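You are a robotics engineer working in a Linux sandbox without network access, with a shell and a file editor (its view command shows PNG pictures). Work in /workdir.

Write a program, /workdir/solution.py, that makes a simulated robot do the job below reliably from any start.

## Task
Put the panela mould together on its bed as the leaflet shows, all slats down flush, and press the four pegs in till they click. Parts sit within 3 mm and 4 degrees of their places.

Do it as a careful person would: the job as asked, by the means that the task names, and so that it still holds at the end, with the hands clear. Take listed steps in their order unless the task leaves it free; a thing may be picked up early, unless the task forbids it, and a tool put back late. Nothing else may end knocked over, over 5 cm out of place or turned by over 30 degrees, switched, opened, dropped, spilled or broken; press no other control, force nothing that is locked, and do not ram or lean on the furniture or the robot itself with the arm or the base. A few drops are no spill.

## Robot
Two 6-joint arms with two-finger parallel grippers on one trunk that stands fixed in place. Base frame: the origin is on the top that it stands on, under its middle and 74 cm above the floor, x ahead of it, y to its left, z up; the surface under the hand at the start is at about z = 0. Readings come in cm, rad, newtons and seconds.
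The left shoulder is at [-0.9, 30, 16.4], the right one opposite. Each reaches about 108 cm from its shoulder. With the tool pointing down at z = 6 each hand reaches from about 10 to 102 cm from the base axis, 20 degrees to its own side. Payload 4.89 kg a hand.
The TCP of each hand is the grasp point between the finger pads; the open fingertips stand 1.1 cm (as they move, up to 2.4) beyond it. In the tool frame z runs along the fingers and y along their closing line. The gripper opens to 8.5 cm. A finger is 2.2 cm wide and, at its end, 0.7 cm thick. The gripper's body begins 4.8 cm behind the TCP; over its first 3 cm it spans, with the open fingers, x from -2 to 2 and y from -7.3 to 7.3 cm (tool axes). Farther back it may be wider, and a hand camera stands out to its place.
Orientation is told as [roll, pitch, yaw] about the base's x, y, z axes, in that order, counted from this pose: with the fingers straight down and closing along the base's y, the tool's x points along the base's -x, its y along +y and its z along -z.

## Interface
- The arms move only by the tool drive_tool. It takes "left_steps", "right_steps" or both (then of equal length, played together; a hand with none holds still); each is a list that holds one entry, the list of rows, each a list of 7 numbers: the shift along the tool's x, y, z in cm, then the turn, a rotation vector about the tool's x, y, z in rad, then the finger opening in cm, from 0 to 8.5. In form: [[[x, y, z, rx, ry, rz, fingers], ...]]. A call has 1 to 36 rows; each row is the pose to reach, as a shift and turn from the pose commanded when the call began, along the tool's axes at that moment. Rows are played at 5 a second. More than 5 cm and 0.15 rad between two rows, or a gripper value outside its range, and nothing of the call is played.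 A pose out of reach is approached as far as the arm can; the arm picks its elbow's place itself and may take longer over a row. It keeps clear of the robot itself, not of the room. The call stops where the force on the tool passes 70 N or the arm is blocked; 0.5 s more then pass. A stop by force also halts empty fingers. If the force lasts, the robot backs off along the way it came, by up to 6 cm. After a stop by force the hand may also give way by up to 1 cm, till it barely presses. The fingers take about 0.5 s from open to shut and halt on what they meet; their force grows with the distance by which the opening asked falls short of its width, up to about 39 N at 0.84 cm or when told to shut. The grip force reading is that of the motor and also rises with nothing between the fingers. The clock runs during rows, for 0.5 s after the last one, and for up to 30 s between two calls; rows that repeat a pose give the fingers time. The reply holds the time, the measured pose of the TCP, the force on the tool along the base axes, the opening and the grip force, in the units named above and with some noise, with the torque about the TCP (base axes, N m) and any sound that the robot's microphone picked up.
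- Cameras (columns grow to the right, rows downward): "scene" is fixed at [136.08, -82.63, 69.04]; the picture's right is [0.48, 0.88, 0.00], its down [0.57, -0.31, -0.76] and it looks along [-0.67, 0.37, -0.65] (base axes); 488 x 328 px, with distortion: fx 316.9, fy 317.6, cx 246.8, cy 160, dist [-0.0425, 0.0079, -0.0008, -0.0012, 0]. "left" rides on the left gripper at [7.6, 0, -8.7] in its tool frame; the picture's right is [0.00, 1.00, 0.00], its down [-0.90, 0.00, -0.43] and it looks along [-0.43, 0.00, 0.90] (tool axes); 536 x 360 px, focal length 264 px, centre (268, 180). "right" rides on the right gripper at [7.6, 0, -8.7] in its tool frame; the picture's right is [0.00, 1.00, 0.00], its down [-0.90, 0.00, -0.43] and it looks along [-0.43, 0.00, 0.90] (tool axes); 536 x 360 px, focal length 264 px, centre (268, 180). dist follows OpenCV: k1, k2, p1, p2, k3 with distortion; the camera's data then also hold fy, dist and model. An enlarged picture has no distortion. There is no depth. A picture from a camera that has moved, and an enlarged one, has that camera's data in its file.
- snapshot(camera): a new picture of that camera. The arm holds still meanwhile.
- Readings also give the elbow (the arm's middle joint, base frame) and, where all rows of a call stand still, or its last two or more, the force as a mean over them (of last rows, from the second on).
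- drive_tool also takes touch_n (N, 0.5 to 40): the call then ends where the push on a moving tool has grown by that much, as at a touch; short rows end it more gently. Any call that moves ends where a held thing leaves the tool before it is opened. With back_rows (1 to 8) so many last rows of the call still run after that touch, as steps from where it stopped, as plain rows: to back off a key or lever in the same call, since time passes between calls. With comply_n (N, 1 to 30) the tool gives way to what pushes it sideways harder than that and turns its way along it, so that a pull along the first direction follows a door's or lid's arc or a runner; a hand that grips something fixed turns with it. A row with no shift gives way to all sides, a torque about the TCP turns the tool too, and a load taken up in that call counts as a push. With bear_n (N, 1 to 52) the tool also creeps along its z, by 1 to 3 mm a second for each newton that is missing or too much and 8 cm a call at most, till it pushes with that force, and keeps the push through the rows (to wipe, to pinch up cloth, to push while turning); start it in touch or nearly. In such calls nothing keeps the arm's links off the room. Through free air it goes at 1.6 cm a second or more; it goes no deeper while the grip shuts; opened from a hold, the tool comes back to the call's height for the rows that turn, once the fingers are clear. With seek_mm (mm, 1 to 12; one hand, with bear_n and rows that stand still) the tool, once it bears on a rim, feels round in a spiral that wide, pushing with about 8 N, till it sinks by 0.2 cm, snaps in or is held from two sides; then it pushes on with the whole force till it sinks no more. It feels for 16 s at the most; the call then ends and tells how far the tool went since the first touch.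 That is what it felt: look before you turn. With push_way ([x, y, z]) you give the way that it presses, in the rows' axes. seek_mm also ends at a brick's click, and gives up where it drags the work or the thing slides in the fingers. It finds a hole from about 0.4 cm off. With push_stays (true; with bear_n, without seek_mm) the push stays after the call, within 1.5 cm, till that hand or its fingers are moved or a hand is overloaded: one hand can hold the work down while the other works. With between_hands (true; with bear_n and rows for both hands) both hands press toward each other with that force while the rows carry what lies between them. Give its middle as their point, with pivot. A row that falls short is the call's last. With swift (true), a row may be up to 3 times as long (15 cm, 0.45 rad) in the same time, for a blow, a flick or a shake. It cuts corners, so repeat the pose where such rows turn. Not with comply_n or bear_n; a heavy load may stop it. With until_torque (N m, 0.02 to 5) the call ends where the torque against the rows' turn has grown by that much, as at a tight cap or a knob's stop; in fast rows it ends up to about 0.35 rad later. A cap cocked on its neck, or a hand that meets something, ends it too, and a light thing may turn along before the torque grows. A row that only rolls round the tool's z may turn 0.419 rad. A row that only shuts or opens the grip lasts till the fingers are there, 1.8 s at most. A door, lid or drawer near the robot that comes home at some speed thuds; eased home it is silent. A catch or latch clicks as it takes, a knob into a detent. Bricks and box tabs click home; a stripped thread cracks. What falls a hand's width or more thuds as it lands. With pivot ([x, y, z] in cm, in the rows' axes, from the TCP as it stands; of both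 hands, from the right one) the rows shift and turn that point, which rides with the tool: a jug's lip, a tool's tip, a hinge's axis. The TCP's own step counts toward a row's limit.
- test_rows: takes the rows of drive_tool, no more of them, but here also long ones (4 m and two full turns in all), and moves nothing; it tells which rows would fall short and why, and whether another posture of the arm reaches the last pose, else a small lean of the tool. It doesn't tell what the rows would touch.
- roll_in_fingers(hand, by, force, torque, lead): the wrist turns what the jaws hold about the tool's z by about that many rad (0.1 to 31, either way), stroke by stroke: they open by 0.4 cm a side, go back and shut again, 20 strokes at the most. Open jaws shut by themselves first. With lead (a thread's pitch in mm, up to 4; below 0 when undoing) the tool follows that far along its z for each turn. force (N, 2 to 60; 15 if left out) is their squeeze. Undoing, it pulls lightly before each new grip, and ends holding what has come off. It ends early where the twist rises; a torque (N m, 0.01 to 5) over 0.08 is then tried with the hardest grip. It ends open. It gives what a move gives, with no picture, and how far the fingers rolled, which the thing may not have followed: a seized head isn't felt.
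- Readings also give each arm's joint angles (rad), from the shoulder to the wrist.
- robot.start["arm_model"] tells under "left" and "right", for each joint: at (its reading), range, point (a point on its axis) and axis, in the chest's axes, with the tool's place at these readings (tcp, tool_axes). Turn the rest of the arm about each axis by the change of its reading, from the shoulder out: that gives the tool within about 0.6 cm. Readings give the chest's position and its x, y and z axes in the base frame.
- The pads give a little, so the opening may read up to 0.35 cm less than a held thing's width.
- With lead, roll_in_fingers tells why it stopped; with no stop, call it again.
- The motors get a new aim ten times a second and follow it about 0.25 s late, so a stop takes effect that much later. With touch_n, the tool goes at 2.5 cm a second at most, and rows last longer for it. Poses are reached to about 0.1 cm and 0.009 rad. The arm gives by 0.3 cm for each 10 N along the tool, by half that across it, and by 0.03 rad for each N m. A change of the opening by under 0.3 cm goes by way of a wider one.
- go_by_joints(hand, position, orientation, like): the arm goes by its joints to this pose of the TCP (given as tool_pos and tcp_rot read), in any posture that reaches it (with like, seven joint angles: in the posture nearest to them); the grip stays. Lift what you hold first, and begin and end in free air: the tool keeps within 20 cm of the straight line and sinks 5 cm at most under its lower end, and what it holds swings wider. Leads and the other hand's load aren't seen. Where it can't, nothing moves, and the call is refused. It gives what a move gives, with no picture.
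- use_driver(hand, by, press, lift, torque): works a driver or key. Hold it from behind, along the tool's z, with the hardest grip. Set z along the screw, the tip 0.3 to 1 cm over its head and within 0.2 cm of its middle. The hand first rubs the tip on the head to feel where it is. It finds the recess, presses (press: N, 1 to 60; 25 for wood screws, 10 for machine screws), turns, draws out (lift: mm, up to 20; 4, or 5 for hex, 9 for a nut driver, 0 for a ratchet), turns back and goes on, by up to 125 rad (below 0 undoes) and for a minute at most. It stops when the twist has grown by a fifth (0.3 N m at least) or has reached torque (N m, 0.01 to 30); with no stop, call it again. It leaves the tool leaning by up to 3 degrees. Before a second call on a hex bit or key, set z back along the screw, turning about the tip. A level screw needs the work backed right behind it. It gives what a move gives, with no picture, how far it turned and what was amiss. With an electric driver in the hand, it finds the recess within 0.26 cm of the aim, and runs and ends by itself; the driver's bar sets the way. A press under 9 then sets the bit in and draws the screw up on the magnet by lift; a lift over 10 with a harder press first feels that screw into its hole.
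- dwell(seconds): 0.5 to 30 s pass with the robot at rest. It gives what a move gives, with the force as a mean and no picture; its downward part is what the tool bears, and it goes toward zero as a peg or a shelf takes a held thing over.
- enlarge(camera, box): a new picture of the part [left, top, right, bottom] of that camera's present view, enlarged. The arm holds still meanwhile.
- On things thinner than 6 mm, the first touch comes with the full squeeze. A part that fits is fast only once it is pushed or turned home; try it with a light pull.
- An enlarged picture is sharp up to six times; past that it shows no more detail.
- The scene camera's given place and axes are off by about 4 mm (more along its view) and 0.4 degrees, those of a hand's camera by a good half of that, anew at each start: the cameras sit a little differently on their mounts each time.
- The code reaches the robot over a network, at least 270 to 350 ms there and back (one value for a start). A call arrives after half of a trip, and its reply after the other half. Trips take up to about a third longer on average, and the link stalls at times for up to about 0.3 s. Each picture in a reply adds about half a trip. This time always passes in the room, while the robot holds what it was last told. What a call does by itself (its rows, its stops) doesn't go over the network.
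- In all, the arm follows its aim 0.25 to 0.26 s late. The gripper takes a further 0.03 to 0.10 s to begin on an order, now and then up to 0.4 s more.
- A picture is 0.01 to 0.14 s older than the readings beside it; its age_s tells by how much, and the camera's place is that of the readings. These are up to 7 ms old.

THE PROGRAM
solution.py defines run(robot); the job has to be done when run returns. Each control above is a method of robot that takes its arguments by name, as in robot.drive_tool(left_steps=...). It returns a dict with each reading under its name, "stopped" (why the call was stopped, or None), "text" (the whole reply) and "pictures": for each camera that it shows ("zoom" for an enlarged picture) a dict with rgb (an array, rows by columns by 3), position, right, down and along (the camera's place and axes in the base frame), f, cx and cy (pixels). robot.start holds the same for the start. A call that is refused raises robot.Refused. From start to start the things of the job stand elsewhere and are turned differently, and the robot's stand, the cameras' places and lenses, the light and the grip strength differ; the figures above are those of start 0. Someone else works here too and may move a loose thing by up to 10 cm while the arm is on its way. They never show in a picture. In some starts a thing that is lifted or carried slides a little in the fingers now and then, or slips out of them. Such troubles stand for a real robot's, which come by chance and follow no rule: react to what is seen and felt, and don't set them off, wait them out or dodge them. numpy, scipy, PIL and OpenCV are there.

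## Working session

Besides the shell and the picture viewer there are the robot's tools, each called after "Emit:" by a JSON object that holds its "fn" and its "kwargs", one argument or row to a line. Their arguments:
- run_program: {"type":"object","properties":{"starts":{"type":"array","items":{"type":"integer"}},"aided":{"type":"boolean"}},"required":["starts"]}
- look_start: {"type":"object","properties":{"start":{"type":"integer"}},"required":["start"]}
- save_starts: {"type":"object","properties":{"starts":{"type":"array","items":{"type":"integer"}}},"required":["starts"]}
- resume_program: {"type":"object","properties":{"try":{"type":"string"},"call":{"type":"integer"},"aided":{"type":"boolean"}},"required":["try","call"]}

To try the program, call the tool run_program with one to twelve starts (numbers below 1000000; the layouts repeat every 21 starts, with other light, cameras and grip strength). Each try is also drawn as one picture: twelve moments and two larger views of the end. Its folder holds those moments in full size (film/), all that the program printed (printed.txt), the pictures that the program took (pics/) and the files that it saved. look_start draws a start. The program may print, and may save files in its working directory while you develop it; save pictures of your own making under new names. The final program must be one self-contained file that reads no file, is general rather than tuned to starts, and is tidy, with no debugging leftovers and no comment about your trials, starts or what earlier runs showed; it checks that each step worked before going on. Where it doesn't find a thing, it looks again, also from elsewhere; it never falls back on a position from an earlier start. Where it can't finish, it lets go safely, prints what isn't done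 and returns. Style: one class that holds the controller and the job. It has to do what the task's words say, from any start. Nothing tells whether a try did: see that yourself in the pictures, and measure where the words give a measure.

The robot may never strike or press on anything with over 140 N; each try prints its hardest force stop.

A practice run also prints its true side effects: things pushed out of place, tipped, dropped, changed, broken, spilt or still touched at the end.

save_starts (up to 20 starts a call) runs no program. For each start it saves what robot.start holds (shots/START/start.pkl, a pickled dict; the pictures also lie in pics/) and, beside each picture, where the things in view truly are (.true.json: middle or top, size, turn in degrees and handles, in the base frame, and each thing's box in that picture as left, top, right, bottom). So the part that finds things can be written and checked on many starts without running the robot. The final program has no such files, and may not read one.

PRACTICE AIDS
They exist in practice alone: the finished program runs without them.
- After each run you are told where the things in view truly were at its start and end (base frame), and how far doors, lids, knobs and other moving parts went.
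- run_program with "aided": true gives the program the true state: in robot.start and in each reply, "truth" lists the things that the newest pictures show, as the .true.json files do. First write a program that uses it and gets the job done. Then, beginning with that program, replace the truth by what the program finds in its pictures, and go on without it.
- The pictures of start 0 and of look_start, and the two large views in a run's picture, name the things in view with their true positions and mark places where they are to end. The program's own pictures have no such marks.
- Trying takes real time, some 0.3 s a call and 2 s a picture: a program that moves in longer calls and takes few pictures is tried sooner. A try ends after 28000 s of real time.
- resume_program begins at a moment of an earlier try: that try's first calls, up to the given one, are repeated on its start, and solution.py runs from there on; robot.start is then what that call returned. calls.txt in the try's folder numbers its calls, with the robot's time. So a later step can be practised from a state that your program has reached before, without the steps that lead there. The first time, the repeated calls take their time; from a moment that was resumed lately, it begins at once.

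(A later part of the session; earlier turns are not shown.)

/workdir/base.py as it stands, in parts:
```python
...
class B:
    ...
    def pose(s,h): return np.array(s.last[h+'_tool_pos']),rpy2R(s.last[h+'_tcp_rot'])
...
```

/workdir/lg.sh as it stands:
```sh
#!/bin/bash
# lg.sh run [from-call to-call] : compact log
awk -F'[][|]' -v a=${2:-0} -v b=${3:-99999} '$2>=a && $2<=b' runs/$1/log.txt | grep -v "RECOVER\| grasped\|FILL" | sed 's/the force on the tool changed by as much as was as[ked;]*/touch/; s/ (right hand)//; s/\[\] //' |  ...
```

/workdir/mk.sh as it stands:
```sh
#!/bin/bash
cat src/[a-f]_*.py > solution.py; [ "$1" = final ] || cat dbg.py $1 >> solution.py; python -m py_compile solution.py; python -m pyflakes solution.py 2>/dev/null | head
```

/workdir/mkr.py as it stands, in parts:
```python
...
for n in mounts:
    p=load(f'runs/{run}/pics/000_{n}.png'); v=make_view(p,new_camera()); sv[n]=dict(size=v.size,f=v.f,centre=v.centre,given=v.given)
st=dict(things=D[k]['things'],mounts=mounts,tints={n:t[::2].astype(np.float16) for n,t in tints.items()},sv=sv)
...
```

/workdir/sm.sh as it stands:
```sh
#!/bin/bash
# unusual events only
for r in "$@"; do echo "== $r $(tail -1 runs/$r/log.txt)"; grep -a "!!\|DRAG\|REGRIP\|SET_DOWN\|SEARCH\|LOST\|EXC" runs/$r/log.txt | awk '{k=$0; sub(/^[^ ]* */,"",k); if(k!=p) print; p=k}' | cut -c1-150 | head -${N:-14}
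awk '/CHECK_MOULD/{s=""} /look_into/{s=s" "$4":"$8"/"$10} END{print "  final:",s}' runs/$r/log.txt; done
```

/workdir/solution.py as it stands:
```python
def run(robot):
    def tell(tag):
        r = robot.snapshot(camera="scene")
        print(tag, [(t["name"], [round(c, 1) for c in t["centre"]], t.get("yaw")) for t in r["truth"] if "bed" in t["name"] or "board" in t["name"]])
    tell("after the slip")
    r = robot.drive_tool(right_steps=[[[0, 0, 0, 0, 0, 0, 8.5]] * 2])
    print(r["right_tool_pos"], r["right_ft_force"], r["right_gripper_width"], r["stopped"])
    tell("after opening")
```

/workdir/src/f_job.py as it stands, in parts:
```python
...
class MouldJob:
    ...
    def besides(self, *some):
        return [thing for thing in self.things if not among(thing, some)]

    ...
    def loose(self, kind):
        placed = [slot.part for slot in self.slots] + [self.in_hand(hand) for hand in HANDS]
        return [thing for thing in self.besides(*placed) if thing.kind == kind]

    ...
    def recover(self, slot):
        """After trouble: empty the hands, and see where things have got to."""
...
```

```bash
cd /workdir && sed -i "s#p=load(f'runs/{run}/pics/000_{n}.png')#p=load(sorted(glob.glob(f'runs/*_{run[4:]}/pics/000_{n}.png'))[0])#" mkr.py && ls runs/*_start1041/pics/000_left.png && cat > x2.py <<'E'
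def experiment(self):
    for s in self.slots: s.done = bool(s.part)
    peg = self.loose('peg')[0]; self.things = self.besides(peg); self.lost_at = peg.pose[:3, 3]
    self.recover(next(s for s in self.slots if not s.done))
E
python mkr.py 024_start1041 35 x2.py | cut -c1-200
```

```text
runs/025_start1041/pics/000_left.png
resume at call 411
```

Emit:
{"fn": "resume_program", "kwargs": {
  "try": "024_start1041",
  "call": 418
}}

```text
start 1041: the program ran to its end; ended at 1216 s after 145 calls; force stops 0; side effects: none; picture: runs/027_start1041/film.png
truly, at the start (base frame, cm): panela mould bed middle [62.9, -38.9, 2.2], turned 135.0 degrees; long slat middle [95.7, -66.7, 2.8], turned -136.0 degrees; long slat middle [92.6, -65.0, 2.8], turned 41.0 degrees; long slat middle [88.1, -58.8, 2.8], turned -136.0 degrees; cross slat middle [34.4, -0.4, 1.8], turned -132.0 degrees; end beam middle [38.5, -24.0, 2.8], turned 63.0 degrees; cross slat middle [40.3, -13.4, 2.8], turned -135.0 degrees; end beam middle [36.1, -9.2, 2.8], turned -135.0 degrees; locking peg middle [75.6, -66.4, 1.6], turned -48.0 degrees; locking peg middle [75.7, -31.4, 3.5], turned 72.0 degrees; locking peg middle [99.3, -52.1, 1.8], turned -40.0 degrees; locking peg middle [81.3, -46.4, 0.8], turned 111.0 degrees; mould leaflet middle [50.9, -68.3, 13.3], turned 139.0 degrees; cross slat board middle [42.1, -15.2, 0.5], turned 135.0 degrees
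truly, at the end (base frame, cm): panela mould bed middle [62.9, -38.9, 2.2], turned 135.0 degrees; long slat middle [67.3, -34.5, 4.9], turned -45.0 degrees; long slat middle [62.9, -38.9, 4.9], turned 135.0 degrees; long slat middle [58.5, -43.3, 4.9], turned -45.0 degrees; cross slat middle [65.4, -41.4, 4.9], turned -135.0 degrees; end beam middle [55.1, -31.1, 4.9], turned 45.0 degrees; cross slat middle [60.4, -36.5, 4.9], turned -135.0 degrees; end beam middle [70.6, -46.7, 4.9], turned -135.0 degrees; locking peg middle [77.1, -40.2, 5.2], turned 29.0 degrees; locking peg middle [64.3, -53.1, 5.2], turned 45.0 degrees; locking peg middle [48.7, -37.5, 5.2], turned -65.0 degrees; locking peg middle [61.6, -24.7, 5.2], turned 39.0 degrees; cross slat board middle [42.1, -15.2, 0.5], turned 135.0 degrees; mould leaflet middle [50.9, -68.3, 13.3], turned 139.0 degrees
Trying again: the peg slipped out of the right hand.
All slats are flush and all pegs are home.
```

```bash
cd /workdir; ./lg.sh 027_start1041 0 145 170 | grep -v look_into
```

```text
[1|862|0] CHECK_MOULD
[12|882|12] LOOK_FOR_LOST
[20|908|16]  take_in #12 4 anyhow peg(79.15 -47.59 1.06|h-154.5 t83.1)0.68 [0, 0, 0, 1]
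[29|933|20]  take_in #13 4  peg(79.17 -47.60 1.08|h-152.0 t83.4)0.76 [0, 0, 0, 1]
[29|933|43]   DRAG (79.17 -47.60 1.08|h-152.0 t83.4) (np.float64(17.208364531835617), '(81.93 -47.00 3.81|h110.3 t180.0)', array([-3.75, -1.39,  0.  ]))
[46|992|47]  take_in #14 4  peg(76.71 -48.84 1.06|h-156.4 t83.1)0.69 [0, 0, 0, 1]
[49|1001|49]  grasp right (79.42 -48.26 2.18|h-57.7 t173.1) w7.1 o8.3 cost14.2 grip (-0.39 -1.44 -2.58|h-180.0 t90.0)
[51|1006|49]    stop stopped in row 4: the force on the tool changed by as muc (79.55 -48.20 2.55|h-57.8 t173.1) [-0.4, -0.2, 0.6] 8.51
[53|1009|49]    stop stopped in row 3: the held thing left the tool; the comma (79.85 -48.10 4.82|h-57.6 t172.8) [0.3, 0.5, 1.2] 0.0
[53|1009|49]   !! pick the peg slipped out of the right hand 
[53|1009|49] CHECK_MOULD
[64|1028|59] LOOK_FOR_LOST
[73|1056|62]  take_in #26 4 anyhow peg(76.98 -48.88 1.02|h56.3 t94.7)0.71 [0, 0, 0, 1]
[82|1080|64]  take_in #27 4  peg(76.95 -48.86 1.04|h64.9 t94.8)0.73 [0, 0, 0, 1]
[85|1087|65]  grasp right (80.45 -48.90 3.54|h179.4 t175.2) w1.0 o2.2 cost9.2 grip (2.20 0.00 -3.70|h180.0 t90.0)
[89|1096|65] SET_DOWN
[92|1108|65]  let_go right (42.48 -15.25 2.30|h151.0 t82.5)
[102|1127|68]  take_in #28 4  peg(42.64 -15.07 2.11|h161.5 t83.1)0.69 [0, 0, 0, 1]
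[106|1138|68]  grasp right (42.97 -15.25 3.93|h-28.7 t156.9) w2.0 o4.0 cost2.6 grip (1.77 0.00 0.59|h180.0 t120.0)
[118|1155|69]   in hand #29 ['l', 'r'] score 0.62 slid [-0.11 -0.   -0.05] [0.04 0.31 0.05]
[121|1165|69]  let_go right (61.69 -24.73 10.13|h-30.2 t0.3)
[126|1168|69]  PRESS (61.67 -24.74 10.12|h135.0 t0.0)
[131|1180|69]    stop stopped in row 5: the force on the tool changed by as muc (61.71 -24.76 13.51|h-179.8 t179.7) [-0.7, 0.0, 0.2] 0.02
[132|1182|69]      ['heard: snap'] (61.70 -24.77 11.07|h-179.8 t179.6) [-5.2, -0.5, 21.5] 0.02
[133|1184|69] CHECK_MOULD
[145|1216|81] END
[145|1216|81] END maxrss 219
```

```bash
cd /workdir && ./mk.sh && awk 'length>120' src/*.py; cp -r src src_bak7; df -h . | tail -1; free -m | head -2
```

```text
/dev/vda        252G  1.9G   80G   3% /
               total        used        free      shared  buff/cache   available
Mem:            3984         236        3816          13         110        3748
```

Emit:
{"fn": "run_program", "kwargs": {
  "starts": [2001,2002,2003,2004,2005,2006,2007,2008,2009,2010]
}}

```text
start 2001: the program ran to its end; ended at 967 s after 499 calls; force stops 0; side effects: none; picture: runs/028_start2001/film.png
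truly, at the start (base frame, cm): panela mould bed middle [60.0, -41.5, 2.2], turned 138.0 degrees; long slat middle [93.0, -66.5, 2.8], turned -132.0 degrees; long slat middle [86.4, -66.2, 2.8], turned 53.0 degrees; long slat middle [84.8, -59.1, 2.8], turned -132.0 degrees; cross slat middle [43.0, -27.4, 2.8], turned -132.0 degrees; end beam middle [44.5, -16.7, 2.8], turned 41.0 degrees; cross slat middle [40.3, -13.2, 2.8], turned -137.0 degrees; end beam middle [37.1, -1.1, 2.7], turned -96.0 degrees; locking peg middle [66.5, -20.8, 3.5], turned 112.0 degrees; locking peg middle [92.6, -42.5, 3.5], turned -42.0 degrees; locking peg middle [82.0, -35.3, 3.5], turned -127.0 degrees; locking peg middle [73.1, -66.9, 1.7], turned 131.0 degrees; mould leaflet middle [44.0, -60.0, 13.3], turned 134.0 degrees; cross slat board middle [42.0, -15.0, 0.5], turned 133.0 degrees
truly, at the end (base frame, cm): panela mould bed middle [60.0, -41.5, 2.2], turned 138.0 degrees; long slat middle [64.1, -36.9, 4.9], turned 138.0 degrees; long slat middle [55.9, -46.1, 4.9], turned -42.0 degrees; long slat middle [60.0, -41.5, 4.9], turned 138.0 degrees; cross slat middle [57.4, -39.2, 4.9], turned -132.0 degrees; end beam middle [68.2, -48.9, 4.9], turned 49.0 degrees; cross slat middle [62.7, -43.8, 4.9], turned -132.0 degrees; end beam middle [51.8, -34.2, 4.9], turned -131.0 degrees; locking peg middle [45.8, -41.0, 5.2], turned 126.0 degrees; locking peg middle [62.3, -55.6, 5.2], turned -29.0 degrees; locking peg middle [74.3, -42.0, 5.2], turned -132.0 degrees; locking peg middle [57.8, -27.4, 5.2], turned -160.0 degrees; cross slat board middle [42.0, -15.0, 0.5], turned 133.0 degrees; mould leaflet middle [44.0, -60.0, 13.3], turned 134.0 degrees; long slat board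 middle [85.9, -60.1, 2.3], turned 138.0 degrees
Trying again: the end beam slipped out of the right hand.
Trying again: the end beam slipped out of the right hand.
All slats are flush and all pegs are home.

start 2002: the program ran to its end; ended at 886 s after 498 calls; force stops 0; side effects: none; picture: runs/028_start2002/film.png
truly, at the start (base frame, cm): panela mould bed middle [62.1, -41.5, 2.2], turned -45.0 degrees; long slat middle [97.8, -62.7, 2.8], turned -144.0 degrees; long slat middle [79.3, -71.8, 2.8], turned 40.0 degrees; long slat middle [85.6, -58.7, 2.8], turned -135.0 degrees; cross slat middle [53.6, -17.9, 2.8], turned -119.0 degrees; end beam middle [42.8, -16.8, 2.8], turned -132.0 degrees; cross slat middle [28.7, -1.0, 0.6], turned -146.0 degrees; end beam middle [30.9, -19.7, 2.8], turned 56.0 degrees; locking peg middle [84.2, -35.7, 3.5], turned 108.0 degrees; locking peg middle [72.2, -24.5, 3.5], turned -152.0 degrees; locking peg middle [88.8, -37.5, 3.5], turned -49.0 degrees; locking peg middle [71.3, -64.6, 1.8], turned 38.0 degrees; cross slat board middle [40.2, -14.5, 0.5], turned 138.0 degrees; mould leaflet middle [49.7, -64.8, 13.3], turned 133.0 degrees; red t-shirt middle [19.1, 15.5, 3.5]
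truly, at the end (base frame, cm): panela mould bed middle [62.1, -41.5, 2.2], turned -45.0 degrees; long slat middle [66.5, -37.2, 4.9], turned -45.0 degrees; long slat middle [62.1, -41.6, 4.9], turned 135.0 degrees; long slat middle [57.7, -46.0, 4.9], turned -45.0 degrees; cross slat middle [64.6, -44.0, 4.9], turned -135.0 degrees; end beam middle [54.3, -33.8, 4.9], turned -135.0 degrees; cross slat middle [59.6, -39.1, 4.9], turned -135.0 degrees; end beam middle [69.9, -49.4, 4.9], turned 45.0 degrees; locking peg middle [63.4, -55.8, 5.2], turned 102.0 degrees; locking peg middle [76.3, -42.9, 5.2], turned -176.0 degrees; locking peg middle [47.8, -40.3, 5.2], turned -64.0 degrees; locking peg middle [60.7, -27.3, 5.2], turned 111.0 degrees; long slat board middle [86.6, -59.7, 2.3], turned 135.0 degrees; mould leaflet middle [49.7, -64.8, 13.3], turned 133.0 degrees
All slats are flush and all pegs are home.

start 2003: the program ran to its end; ended at 915 s after 484 calls; force stops 0; side effects: none; picture: runs/028_start2003/film.png
truly, at the start (base frame, cm): panela mould bed middle [64.3, -43.4, 2.2], turned 137.0 degrees; long slat middle [84.7, -73.0, 2.8], turned -136.0 degrees; long slat middle [103.5, -72.0, 1.8], turned 47.0 degrees; long slat middle [89.1, -60.2, 2.8], turned 44.0 degrees; cross slat middle [36.0, -4.7, 1.8], turned -137.0 degrees; end beam middle [57.1, -20.5, 2.8], turned 39.0 degrees; cross slat middle [43.8, -17.0, 2.8], turned -135.0 degrees; end beam middle [39.6, -12.7, 2.8], turned -135.0 degrees; locking peg middle [92.9, -41.6, 3.5], turned -108.0 degrees; locking peg middle [87.0, -47.4, 1.4], turned 110.0 degrees; locking peg middle [78.8, -68.2, 4.0], turned 47.0 degrees; locking peg middle [85.6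, -39.9, 3.5], turned 113.0 degrees; mould leaflet middle [42.0, -62.4, 13.3], turned 135.0 degrees; cross slat board middle [45.6, -18.7, 0.5], turned 135.0 degrees
truly, at the end (base frame, cm): panela mould bed middle [64.3, -43.4, 2.2], turned 137.0 degrees; long slat middle [60.0, -47.9, 4.9], turned -43.0 degrees; long slat middle [64.3, -43.4, 4.9], turned 137.0 degrees; long slat middle [68.6, -38.9, 4.9], turned 137.0 degrees; cross slat middle [66.9, -45.7, 4.9], turned -133.0 degrees; end beam middle [56.2, -35.9, 4.9], turned 47.0 degrees; cross slat middle [61.7, -41.0, 4.9], turned -133.0 degrees; end beam middle [72.4, -50.8, 4.9], turned -133.0 degrees; locking peg middle [50.1, -42.5, 5.2], turned -114.0 degrees; locking peg middle [62.5, -29.2, 5.2], turned 108.0 degrees; locking peg middle [78.6, -44.2, 5.2], turned -155.0 degrees; locking peg middle [66.2, -57.5, 5.2], turned 168.0 degrees; long slat board middle [90.2, -63.3, 2.3], turned 135.0 degrees; mould leaflet middle [42.0, -62.4, 13.3], turned 135.0 degrees; cross slat board middle [45.6, -18.7, 0.5], turned 135.0 degrees
All slats are flush and all pegs are home.

start 2004: the program ran to its end; ended at 943 s after 501 calls; force stops 0; side effects: none; picture: runs/028_start2004/film.png
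truly, at the start (base frame, cm): panela mould bed middle [62.9, -38.9, 2.2], turned 135.0 degrees; long slat middle [87.8, -70.0, 2.8], turned -135.0 degrees; long slat middle [99.3, -70.1, 0.9], turned 55.0 degrees; long slat middle [85.6, -58.7, 2.8], turned -135.0 degrees; cross slat middle [63.3, -16.8, 2.5], turned 117.0 degrees; end beam middle [44.6, -17.7, 2.8], turned -135.0 degrees; cross slat middle [44.3, -9.1, 2.8], turned 64.0 degrees; end beam middle [27.3, -10.0, 2.6], turned -158.0 degrees; locking peg middle [85.2, -32.7, 3.5], turned 20.0 degrees; locking peg middle [71.8, -24.3, 3.5], turned 101.0 degrees; locking peg middle [61.7, -58.7, 3.5], turned -130.0 degrees; locking peg middle [74.3, -51.1, 0.8], turned 116.0 degrees; mould leaflet middle [43.2, -58.7, 13.3], turned 135.0 degrees; cross slat board middle [42.1, -15.2, 0.5], turned 135.0 degrees; red t-shirt middle [19.1, 15.5, 3.5]
truly, at the end (base frame, cm): panela mould bed middle [62.9, -38.9, 2.2], turned 135.0 degrees; long slat middle [58.6, -43.3, 4.9], turned 135.0 degrees; long slat middle [67.3, -34.5, 4.9], turned 135.0 degrees; long slat middle [63.0, -38.9, 4.9], turned -45.0 degrees; cross slat middle [60.5, -36.4, 4.9], turned 45.0 degrees; end beam middle [70.7, -46.8, 4.9], turned -135.0 degrees; cross slat middle [65.5, -41.4, 4.9], turned 45.0 degrees; end beam middle [55.2, -31.2, 4.9], turned -135.0 degrees; locking peg middle [64.3, -53.1, 5.2], turned -48.0 degrees; locking peg middle [48.7, -37.5, 5.2], turned 89.0 degrees; locking peg middle [77.2, -40.2, 5.2], turned -115.0 degrees; locking peg middle [61.6, -24.7, 5.2], turned 164.0 degrees; cross slat board middle [42.1, -15.2, 0.5], turned 135.0 degrees; mould leaflet middle [43.2, -58.7, 13.3], turned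 135.0 degrees
All slats are flush and all pegs are home.

start 2005: the program ran to its end; ended at 892 s after 476 calls; force stops 0; side effects: none; picture: runs/028_start2005/film.png
truly, at the start (base frame, cm): panela mould bed middle [61.3, -42.0, 2.2], turned 134.0 degrees; long slat middle [89.6, -74.2, 2.8], turned 63.0 degrees; long slat middle [89.4, -64.0, 2.8], turned -134.0 degrees; long slat middle [85.4, -60.2, 2.8], turned -134.0 degrees; cross slat middle [39.3, -22.1, 2.8], turned 42.0 degrees; end beam middle [27.5, -7.5, 1.1], turned 49.0 degrees; cross slat middle [42.5, -28.2, 2.8], turned -116.0 degrees; end beam middle [37.7, -8.2, 2.8], turned -136.0 degrees; locking peg middle [101.4, -61.6, 1.8], turned -61.0 degrees; locking peg middle [94.1, -43.1, 3.5], turned -33.0 degrees; locking peg middle [81.8, -35.5, 3.5], turned -109.0 degrees; locking peg middle [85.5, -54.6, 1.8], turned -23.0 degrees; cross slat board middle [43.6, -14.3, 0.5], turned 134.0 degrees; mould leaflet middle [48.3, -66.2, 13.3], turned 145.0 degrees; red t-shirt middle [19.1, 15.5, 3.5]
truly, at the end (base frame, cm): panela mould bed middle [61.3, -42.0, 2.2], turned 134.0 degrees; long slat middle [65.7, -37.7, 4.9], turned 134.0 degrees; long slat middle [56.8, -46.4, 4.9], turned -46.0 degrees; long slat middle [61.3, -42.1, 4.9], turned -46.0 degrees; cross slat middle [58.9, -39.5, 4.9], turned 44.0 degrees; end beam middle [53.6, -34.2, 4.9], turned 44.0 degrees; cross slat middle [63.7, -44.5, 4.9], turned -136.0 degrees; end beam middle [68.9, -49.9, 4.9], turned -136.0 degrees; locking peg middle [75.5, -43.6, 5.2], turned -166.0 degrees; locking peg middle [47.1, -40.5, 5.2], turned -37.0 degrees; locking peg middle [62.4, -56.2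, 5.2], turned -110.0 degrees; locking peg middle [60.1, -27.8, 5.2], turned 109.0 degrees; cross slat board middle [43.6, -14.3, 0.5], turned 134.0 degrees; mould leaflet middle [48.3, -66.2, 13.3], turned 145.0 degrees
All slats are flush and all pegs are home.

start 2006: the program ran to its end; ended at 1305 s after 624 calls; force stops 0; side effects: none; picture: runs/028_start2006/film.png
truly, at the start (base frame, cm): panela mould bed middle [62.3, -39.7, 2.2], turned -42.0 degrees; long slat middle [95.6, -66.5, 2.8], turned -134.0 degrees; long slat middle [91.7, -62.7, 2.8], turned -134.0 degrees; long slat middle [85.2, -61.0, 2.8], turned -137.0 degrees; cross slat middle [53.8, -12.4, 2.8], turned 54.0 degrees; end beam middle [32.4, 2.6, 1.1], turned 45.0 degrees; cross slat middle [35.0, -11.1, 2.8], turned -127.0 degrees; end beam middle [40.5, -21.7, 2.8], turned 53.0 degrees; locking peg middle [66.3, -63.1, 3.5], turned 52.0 degrees; locking peg middle [78.6, -51.6, 1.4], turned -79.0 degrees; locking peg middle [76.0, -55.5, 1.8], turned -41.0 degrees; locking peg middle [83.0, -32.7, 3.5], turned -129.0 degrees; mould leaflet middle [47.1, -66.3, 13.3], turned 127.0 degrees; cross slat board middle [40.1, -13.3, 0.5], turned 142.0 degrees; red t-shirt middle [19.1, 15.5, 3.5]
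truly, at the end (base frame, cm): panela mould bed middle [62.3, -39.7, 2.2], turned -42.0 degrees; long slat middle [66.5, -35.1, 4.9], turned 138.0 degrees; long slat middle [58.2, -44.3, 4.9], turned 138.0 degrees; long slat middle [62.4, -39.7, 4.9], turned 138.0 degrees; cross slat middle [65.0, -42.0, 4.9], turned 48.0 degrees; end beam middle [54.2, -32.3, 4.9], turned 48.0 degrees; cross slat middle [59.8, -37.3, 4.9], turned -132.0 degrees; end beam middle [70.5, -47.0, 4.9], turned 48.0 degrees; locking peg middle [48.1, -39.1, 5.2], turned 107.0 degrees; locking peg middle [76.6, -40.2, 5.2], turned 33.0 degrees; locking peg middle [60.3, -25.5, 5.2], turned -162.0 degrees; locking peg middle [64.4, -53.8, 5.2], turned -141.0 degrees; long slat board middle [89.0, -60.2, 2.3], turned 137.0 degrees; mould leaflet middle [47.1, -66.3, 13.3], turned 127.0 degrees
Trying again: the long slat slipped out of the right hand.
Trying again: the long slat slipped out of the right hand.
Trying again: the cross slat slipped out of the right hand.
Trying again: the end beam slipped out of the right hand.
All slats are flush and all pegs are home.

start 2007: the program ran to its end; ended at 1596 s after 699 calls; force stops 0; side effects: gv peg2 on the floor; picture: runs/028_start2007/film.png
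truly, at the start (base frame, cm): panela mould bed middle [62.9, -38.9, 2.2], turned 135.0 degrees; long slat middle [95.7, -66.7, 2.8], turned -136.0 degrees; long slat middle [92.6, -65.0, 2.8], turned 41.0 degrees; long slat middle [88.1, -58.8, 2.8], turned -136.0 degrees; cross slat middle [34.4, -0.4, 1.8], turned -132.0 degrees; end beam middle [38.5, -24.0, 2.8], turned 63.0 degrees; cross slat middle [40.3, -13.4, 2.8], turned -135.0 degrees; end beam middle [36.1, -9.2, 2.8], turned -135.0 degrees; locking peg middle [75.6, -66.4, 1.6], turned -48.0 degrees; locking peg middle [75.7, -31.4, 3.5], turned 72.0 degrees; locking peg middle [99.3, -52.1, 1.8], turned -40.0 degrees; locking peg middle [81.3, -46.4, 0.8], turned 111.0 degrees; cross slat board middle [42.1, -15.2, 0.5], turned 135.0 degrees; mould leaflet middle [50.9, -68.3, 13.3], turned 139.0 degrees; red t-shirt middle [19.1, 15.5, 3.5]
truly, at the end (base frame, cm): panela mould bed middle [62.9, -38.9, 2.2], turned 135.0 degrees; long slat middle [62.9, -38.9, 4.9], turned -45.0 degrees; long slat middle [67.3, -34.5, 4.9], turned 135.0 degrees; long slat middle [58.5, -43.3, 4.9], turned 135.0 degrees; cross slat middle [65.4, -41.4, 4.9], turned -135.0 degrees; end beam middle [55.2, -31.1, 4.9], turned 46.0 degrees; cross slat middle [60.4, -36.4, 4.9], turned -135.0 degrees; end beam middle [70.7, -46.6, 4.9], turned -135.0 degrees; locking peg middle [48.7, -37.5, 5.2], turned 124.0 degrees; locking peg middle [64.3, -53.1, 5.2], turned 75.0 degrees; locking peg middle [77.2, -40.2, 5.2], turned -164.0 degrees; cross slat board middle [42.1, -15.2, 0.5], turned 135.0 degrees; red t-shirt middle [19.1, 15.5, 3.5]
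truly, parts that move: snack box front wall turns from 90 (shut) to 0 (open) degrees: -0 at the start, -0 to -0 on the way, -0 at the end
Trying again: the long slat slipped out of the right hand.
Trying again: the cross slat slipped out of the right hand.
Trying again: the cross slat slipped out of the right hand.
Trying again: the peg slipped out of the right hand.
No peg is to be seen on the bench.
Stopping: the mould could not be finished.
Not in place: peg.

start 2008: the program ran to its end; ended at 808 s after 431 calls; force stops 0; side effects: none; picture: runs/028_start2008/film.png
truly, at the start (base frame, cm): panela mould bed middle [62.9, -38.9, 2.2], turned 135.0 degrees; long slat middle [89.2, -69.6, 2.8], turned 34.0 degrees; long slat middle [91.8, -55.5, 2.8], turned 44.0 degrees; long slat middle [84.9, -56.6, 2.8], turned 45.0 degrees; cross slat middle [48.3, -21.3, 2.8], turned -122.0 degrees; end beam middle [44.4, -11.1, 2.8], turned -107.0 degrees; cross slat middle [37.8, -12.3, 2.8], turned -119.0 degrees; end beam middle [27.9, -4.9, 2.6], turned 23.0 degrees; locking peg middle [77.2, -49.8, 3.5], turned 157.0 degrees; locking peg middle [77.7, -69.0, 3.5], turned 98.0 degrees; locking peg middle [59.0, -56.3, 3.5], turned 128.0 degrees; locking peg middle [80.6, -36.5, 3.5], turned -88.0 degrees; mould leaflet middle [37.3, -59.2, 13.3], turned 141.0 degrees; cross slat board middle [40.0, -13.5, 0.5], turned 151.0 degrees; red t-shirt middle [19.1, 15.5, 3.5]
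truly, at the end (base frame, cm): panela mould bed middle [62.9, -38.9, 2.2], turned 135.0 degrees; long slat middle [58.6, -43.3, 4.9], turned -45.0 degrees; long slat middle [67.3, -34.5, 4.9], turned 135.0 degrees; long slat middle [63.0, -38.9, 4.9], turned 135.0 degrees; cross slat middle [60.5, -36.5, 4.9], turned -135.0 degrees; end beam middle [70.7, -46.7, 4.9], turned -135.0 degrees; cross slat middle [65.4, -41.3, 4.9], turned -135.0 degrees; end beam middle [55.1, -31.1, 4.9], turned 45.0 degrees; locking peg middle [64.3, -53.1, 5.2], turned 121.0 degrees; locking peg middle [48.7, -37.5, 5.2], turned 84.0 degrees; locking peg middle [61.6, -24.7, 5.2], turned 160.0 degrees; locking peg middle [77.2, -40.2, 5.2], turned -91.0 degrees; cross slat board middle [40.0, -13.5, 0.5], turned 151.0 degrees; mould leaflet middle [37.3, -59.2, 13.3], turned 141.0 degrees
All slats are flush and all pegs are home.

start 2009: the program ran to its end; ended at 860 s after 483 calls; force stops 0; side effects: none; picture: runs/028_start2009/film.png
truly, at the start (base frame, cm): panela mould bed middle [66.5, -42.4, 2.2], turned 135.0 degrees; long slat middle [94.3, -77.1, 2.8], turned 46.0 degrees; long slat middle [92.7, -66.5, 2.8], turned -136.0 degrees; long slat middle [88.9, -62.5, 2.8], turned -136.0 degrees; cross slat middle [45.8, -28.7, 2.8], turned 38.0 degrees; end beam middle [44.9, -17.6, 2.8], turned -139.0 degrees; cross slat middle [37.9, 1.3, 2.6], turned -42.0 degrees; end beam middle [27.2, -8.2, 2.4], turned 28.0 degrees; locking peg middle [71.4, -71.5, 3.5], turned 147.0 degrees; locking peg middle [82.9, -33.7, 3.5], turned 66.0 degrees; locking peg middle [87.3, -42.8, 3.5], turned 4.0 degrees; locking peg middle [66.5, -62.9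, 3.5], turned -113.0 degrees; mould leaflet middle [49.1, -69.8, 13.3], turned 137.0 degrees; cross slat board middle [42.6, -15.0, 0.5], turned 131.0 degrees
truly, at the end (base frame, cm): panela mould bed middle [66.5, -42.4, 2.2], turned 135.0 degrees; long slat middle [70.9, -38.0, 4.9], turned 135.0 degrees; long slat middle [66.5, -42.4, 4.9], turned 135.0 degrees; long slat middle [62.1, -46.8, 4.9], turned -45.0 degrees; cross slat middle [68.9, -44.9, 4.9], turned 45.0 degrees; end beam middle [74.2, -50.3, 4.9], turned -135.0 degrees; cross slat middle [64.1, -39.9, 4.9], turned 45.0 degrees; end beam middle [58.7, -34.7, 4.9], turned 45.0 degrees; locking peg middle [65.1, -28.2, 5.2], turned 152.0 degrees; locking peg middle [80.7, -43.8, 5.2], turned 47.0 degrees; locking peg middle [67.8, -56.6, 5.2], turned -95.0 degrees; locking peg middle [52.3, -41.1, 5.2], turned -62.0 degrees; cross slat board middle [42.6, -15.0, 0.5], turned 131.0 degrees; long slat board middle [90.0, -63.6, 2.3], turned 134.0 degrees
truly, parts that move: snack box front wall turns from 90 (shut) to 0 (open) degrees: -0 at the start, -0 to -0 on the way, -0 at the end
All slats are flush and all pegs are home.

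start 2010: the program ran to its end; ended at 801 s after 430 calls; force stops 0; side effects: none; picture: runs/028_start2010/film.png
truly, at the start (base frame, cm): panela mould bed middle [61.8, -38.8, 2.2], turned 138.0 degrees; long slat middle [93.4, -66.4, 2.8], turned -135.0 degrees; long slat middle [89.5, -62.6, 2.8], turned -135.0 degrees; long slat middle [70.1, -69.6, 2.6], turned 41.0 degrees; cross slat middle [29.3, -22.7, 2.8], turned 52.0 degrees; end beam middle [46.2, -15.3, 2.8], turned 37.0 degrees; cross slat middle [28.4, -17.1, 2.8], turned -134.0 degrees; end beam middle [30.6, -2.3, 2.5], turned -51.0 degrees; locking peg middle [84.6, -39.2, 3.5], turned 119.0 degrees; locking peg middle [68.2, -65.3, 3.5], turned -77.0 degrees; locking peg middle [74.3, -71.5, 3.5], turned -139.0 degrees; locking peg middle [91.7, -38.3, 3.5], turned -97.0 degrees; mould leaflet middle [35.2, -55.3, 13.3], turned 140.0 degrees; cross slat board middle [39.4, -17.7, 0.5], turned 135.0 degrees; long slat board middle [86.6, -59.7, 2.3], turned 135.0 degrees; red t-shirt middle [19.1, 15.5, 3.5]
truly, at the end (base frame, cm): panela mould bed middle [61.8, -38.8, 2.2], turned 138.0 degrees; long slat middle [61.8, -38.8, 4.9], turned -43.0 degrees; long slat middle [57.6, -43.4, 4.9], turned 137.0 degrees; long slat middle [66.0, -34.3, 4.9], turned 137.0 degrees; cross slat middle [59.2, -36.5, 4.9], turned 48.0 degrees; end beam middle [69.9, -46.3, 4.9], turned 48.0 degrees; cross slat middle [64.4, -41.2, 4.9], turned -132.0 degrees; end beam middle [53.7, -31.4, 4.9], turned -133.0 degrees; locking peg middle [47.5, -38.1, 5.2], turned 118.0 degrees; locking peg middle [59.8, -24.7, 5.2], turned -69.0 degrees; locking peg middle [63.8, -53.0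, 5.2], turned -132.0 degrees; locking peg middle [76.0, -39.5, 5.2], turned -98.0 degrees; long slat board middle [86.6, -59.7, 2.3], turned 135.0 degrees; mould leaflet middle [35.2, -55.3, 13.3], turned 140.0 degrees
All slats are flush and all pegs are home.
```

```bash
cd /workdir; N=30 ./sm.sh 028_start2007; grep -an -B6 -A6 "the peg slipped" runs/028_start2007/log.txt | cut -c1-230; echo; grep -a -B1 "slipped" runs/0[12]*/log.txt | grep -a "left the tool\|slipped" | cut -c1-220 | grep -a -B1 "peg slipped" | grep -a "left the"
```

```text
== 028_start2007 [699|1596|324] END maxrss 462
[87|195|49]   !! pick the long slat slipped out of the right hand 
[87|195|49] LOOK_FOR_LOST
[141|327|97] REGRIP
[238|512|119]   !! go the cross slat slipped out of the right hand 
[248|533|127] LOOK_FOR_LOST
[272|607|148]   !! pick the cross slat slipped out of the right hand 
[272|607|148] LOOK_FOR_LOST
[433|921|198]   !! pick the peg slipped out of the right hand 
[433|921|198] LOOK_FOR_LOST
[457|980|211] SET_DOWN
[559|1200|236] SEARCH
[634|1401|266]   !! MOVED #56 leaflet (57.27 -60.96 0.00|h138.8 t0.0) (57.10 -61.18 0.00|h138.9 t0.0)
  final:  long:0.71/0.05 long:0.69/0.03 long:0.71/0.03 cros:0.82/0.02 cros:0.01/0.21 cros:0.81/0.08 end:0.87/0.13 end:0.83/0.15 peg:0.69/2.57 peg:0.63/2.62 peg:0.69/2.52
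106-[415|880|192]    stop stopped in row 5 (right hand): the force on the tool changed by as muc [] (64.32 -52.97 13.58|h-179.9 t179.8) [0.7, 0.3, -0.4] 0.01
107-[416|882|192]      ['heard: snap'] (64.30 -53.01 11.12|h-179.9 t179.8) [-5.7, 1.8, 20.7] 0.01
108-[417|884|192] FILL peg (48.73 -37.50 7.70|h135.0 t0.0)
109-[426|904|197]  take_in #42 4  peg(73.68 -67.89 1.09|h33.3 t101.9)0.69 [0, 0, 0, 2]
110-[429|912|198]  grasp right (73.76 -67.83 3.10|h38.6 t171.9) w2.0 o4.0 cost8.0 grip (-1.94 0.00 -0.52|h0.0 t70.0)
111-[432|919|198]  grasped right w 1.92 err [-0.    0.05 -0.1 ] [0.1, 0.0, 0.1]
112:[433|921|198]   !! pick the peg slipped out of the right hand 
113-[433|921|198] RECOVER
114-[433|921|198] LOOK_FOR_LOST
115-[441|936|204]  take_in #43 4 anyhow peg(79.05 -47.21 1.12|h-90.8 t83.5)0.57 peg(71.51 -69.11 1.19|h-140.3 t114.6)0.68 [0, 0, 0, 2]
116-[441|936|204] FILL peg (48.73 -37.50 7.70|h135.0 t0.0)
117-[449|960|211]  take_in #44 4  peg(71.50 -69.10 1.19|h-147.2 t114.6)0.81 [0, 0, 0, 2]
118-[453|972|211]  grasp right (71.94 -68.93 3.23|h-158.4 t165.4) w2.0 o4.0 cost7.4 grip (-2.05 0.00 -0.41|h0.0 t80.0)

runs/017_start31/log.txt-[401|788|179]    stop stopped in row 8 (right hand): the held thing left the tool; the comma [] (92.26 -57.67 10.66|h-178.2 t155.3) [-0.1, 0.1, -0.6] 0.01
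runs/019_start41/log.txt-[367|761|184]    stop stopped in row 11 (right hand): the held thing left the tool; the comm [] (66.10 -30.48 13.30|h-120.7 t156.8) [1.2, 0.1, -0.7] 0.0
runs/020_start24/log.txt-[449|937|211]    stop stopped in row 11 (right hand): the held thing left the tool; the comm [] (64.93 -26.37 15.46|h179.7 t158.0) [0.5, -0.4, -0.4] 0.0
runs/021_start1007/log.txt-[447|929|218]    stop stopped in row 11 (right hand): the held thing left the tool; the comm ['heard: thud'] (62.87 -22.70 15.49|h74.0 t155.5) [0.2, 0.0, 0.4] 0.01
runs/021_start1010/log.txt-[405|822|209]    stop stopped in row 20 (right hand): the held thing left the tool; the comm [] (45.08 -15.55 8.23|h-119.8 t173.2) [0.4, 0.5, 0.5] 0.0
runs/024_start1041/log.txt-[418|870|178]    stop stopped in row 3 (right hand): the held thing left the tool; the comma [] (81.51 -46.31 5.04|h-158.7 t173.4) [0.1, 0.1, 1.9] 0.0
runs/024_start1045/log.txt-[440|915|204]    stop stopped in row 7 (right hand): the held thing left the tool; the comma [] (58.33 -23.48 15.28|h52.6 t152.7) [0.1, 0.0, -0.1] 0.0
runs/027_start1041/log.txt-[53|1009|49]    stop stopped in row 3 (right hand): the held thing left the tool; the comma [] (79.85 -48.10 4.82|h-57.6 t172.8) [0.3, 0.5, 1.2] 0.0
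```

View /workdir/runs/028_start2007/film.png

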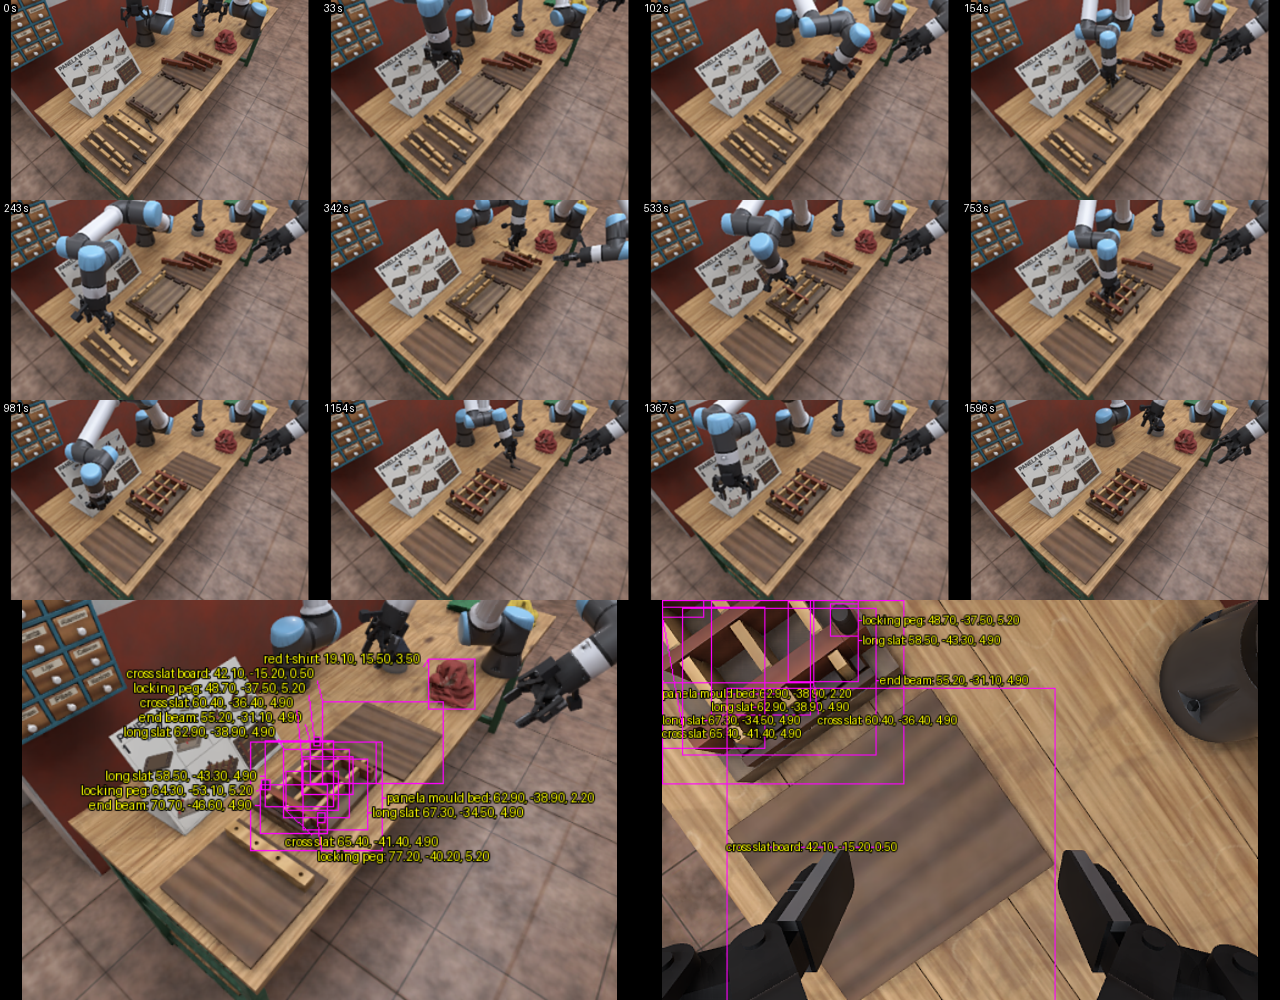

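```bash
cd /workdir && cat src/d_arm.py
```

```text
# ---------------------------------------------------------------- the arms
# The figures are those of the right arm; the left one is its mirror image.

SHOULDER = np.array([6.0, -42.0, 16.4])
UPPER_ARM, FOREARM, UPPER_ARM_SIDE, WRIST_SIDE, WRIST_DROP, HAND_LENGTH = 42.5, 39.2, 13.8, 13.4, 10.0, 24.2
JOINT_RANGES = np.array([(-2.9, 2.9), (-1.6, 1.9), (0.3, 2.8), (-1.05, 4.65), (0.35, 2.8), (-2.95, 2.95)])
MIRROR = {"right": np.array([1, 1, 1]), "left": np.array([1, -1, 1])}
LINK_RADII = (5.2, 6.3, 4.9, 4.9, 4.9, 4.5)  # from the upper arm to the hand, with some to spare
LINK_SPHERES = (12, 4, 14, 6, 5, 5)  # how many spheres stand for each link


def arm_at(hand, tools):
    """For each pose of the tool: the joint angles, and the two ends of each of the arm's links."""
    x, y, z, place = np.moveaxis(tools[:, :3] * MIRROR[hand][:, None], 2, 0)
    wrist = place - HAND_LENGTH * z - SHOULDER
    pan = np.arctan2(wrist[:, 1], wrist[:, 0]) - np.arcsin(WRIST_SIDE / np.maximum(norm(wrist[:, :2]), WRIST_SIDE))
    ahead = np.stack([np.cos(pan), np.sin(pan), 0 * pan], axis=1)
    side = np.cross(Z, ahead)
    drop = unit(np.cross(z, side))
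    out, up = dot(wrist - WRIST_DROP * drop, ahead), (wrist - WRIST_DROP * drop)[:, 2]
    bend = angle_of((out ** 2 + up ** 2 - UPPER_ARM ** 2 - FOREARM ** 2) / (2 * UPPER_ARM * FOREARM))
    lift = np.arctan2(out, up) - np.arctan2(FOREARM * np.sin(bend), UPPER_ARM + FOREARM * np.cos(bend))
    nod = wrap(lift + bend + np.pi / 2 - np.arctan2(dot(drop, ahead), drop[:, 2]) - 1.8) + 1.8
    roll = np.arctan2(MIRROR[hand][1] * dot(drop, y), -dot(drop, x))
    joints = np.stack([pan, lift, bend, nod, angle_of(dot(z, side)), roll], axis=1)
    elbow = UPPER_ARM * (np.sin(lift)[:, None] * ahead + np.cos(lift)[:, None] * Z)
    knuckle = wrist - WRIST_DROP * drop
    outer = UPPER_ARM_SIDE * side
    links = [(outer + elbow / 3, outer + elbow), (outer + elbow, elbow + 2 * side),
             (elbow, knuckle - WRIST_SIDE * side), (knuckle - (WRIST_SIDE + 1.5) * side, knuckle),
             (knuckle - 2 * drop, wrist), (wrist - 2 * z, wrist + 10.5 * z)]
    return joints, (np.array(links) + SHOULDER) * MIRROR[hand]


def arm_solid(hand, tool):
    links = arm_at(hand, tool[None])[1][:, :, 0]
    return joined([box((-r, r), (-r, r), (-r, norm(b - a) + r), pose(a, turn_onto(Z, unit(b - a))))
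                   for (a, b), r in zip(links, 0.9 * np.array(LINK_RADII))])


def within_range(joints):
    return ((joints > JOINT_RANGES[:, 0]) & (joints < JOINT_RANGES[:, 1])).all(axis=-1)


def stance(hand, tool):
    """A pose as place, lean and yaw, with the yaw counted on as far as the wrist is wound."""
    lean = turn_of(turn_onto(-Z, tool[:3, 2]))
    yaw = heading((turn(-lean) @ tool[:3, :3] @ DOWN)[:, 0])
    joints = arm_at(hand, tool[None])[0][0]
    wound = MIRROR[hand][1] * (joints[0] - joints[5])
    return np.array([*tool[:3, 3], *lean[:2], wound + wrap(yaw - wound)])


def path_through(hand, tools, step=3.5):
    """Poses along straight lines through the given ones, close enough together to be rows."""
    keys = [stance(hand, tool) for tool in tools]
    stances = []
    for a, b in zip(keys, keys[1:]):
        rows = max(norm(b[:3] - a[:3]) / step, (norm(b[3:5] - a[3:5]) + abs(b[5] - a[5])) / 0.135)
        stances += list(np.linspace(a, b, int(rows) + 2)[1:])
    stances = np.array(stances)
    turns = Rotation.from_rotvec(stances[:, 3:] * (1, 1, 0)) * Rotation.from_rotvec(stances[:, 3:] * Z)
    return stacked(stances[:, :3], turns.as_matrix() @ DOWN)


def looking_at(target, away, bearing, dip):
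    """The tool's pose that has its camera look at target from that far away."""
    along = np.array([np.cos(bearing) * np.cos(dip), np.sin(bearing) * np.cos(dip), -np.sin(dip)])
    right = np.array([-np.sin(bearing), np.cos(bearing), 0])
    return pose(target - away * along, np.array([right, np.cross(along, right), along]).T) @ inverse(CAMERA)
```

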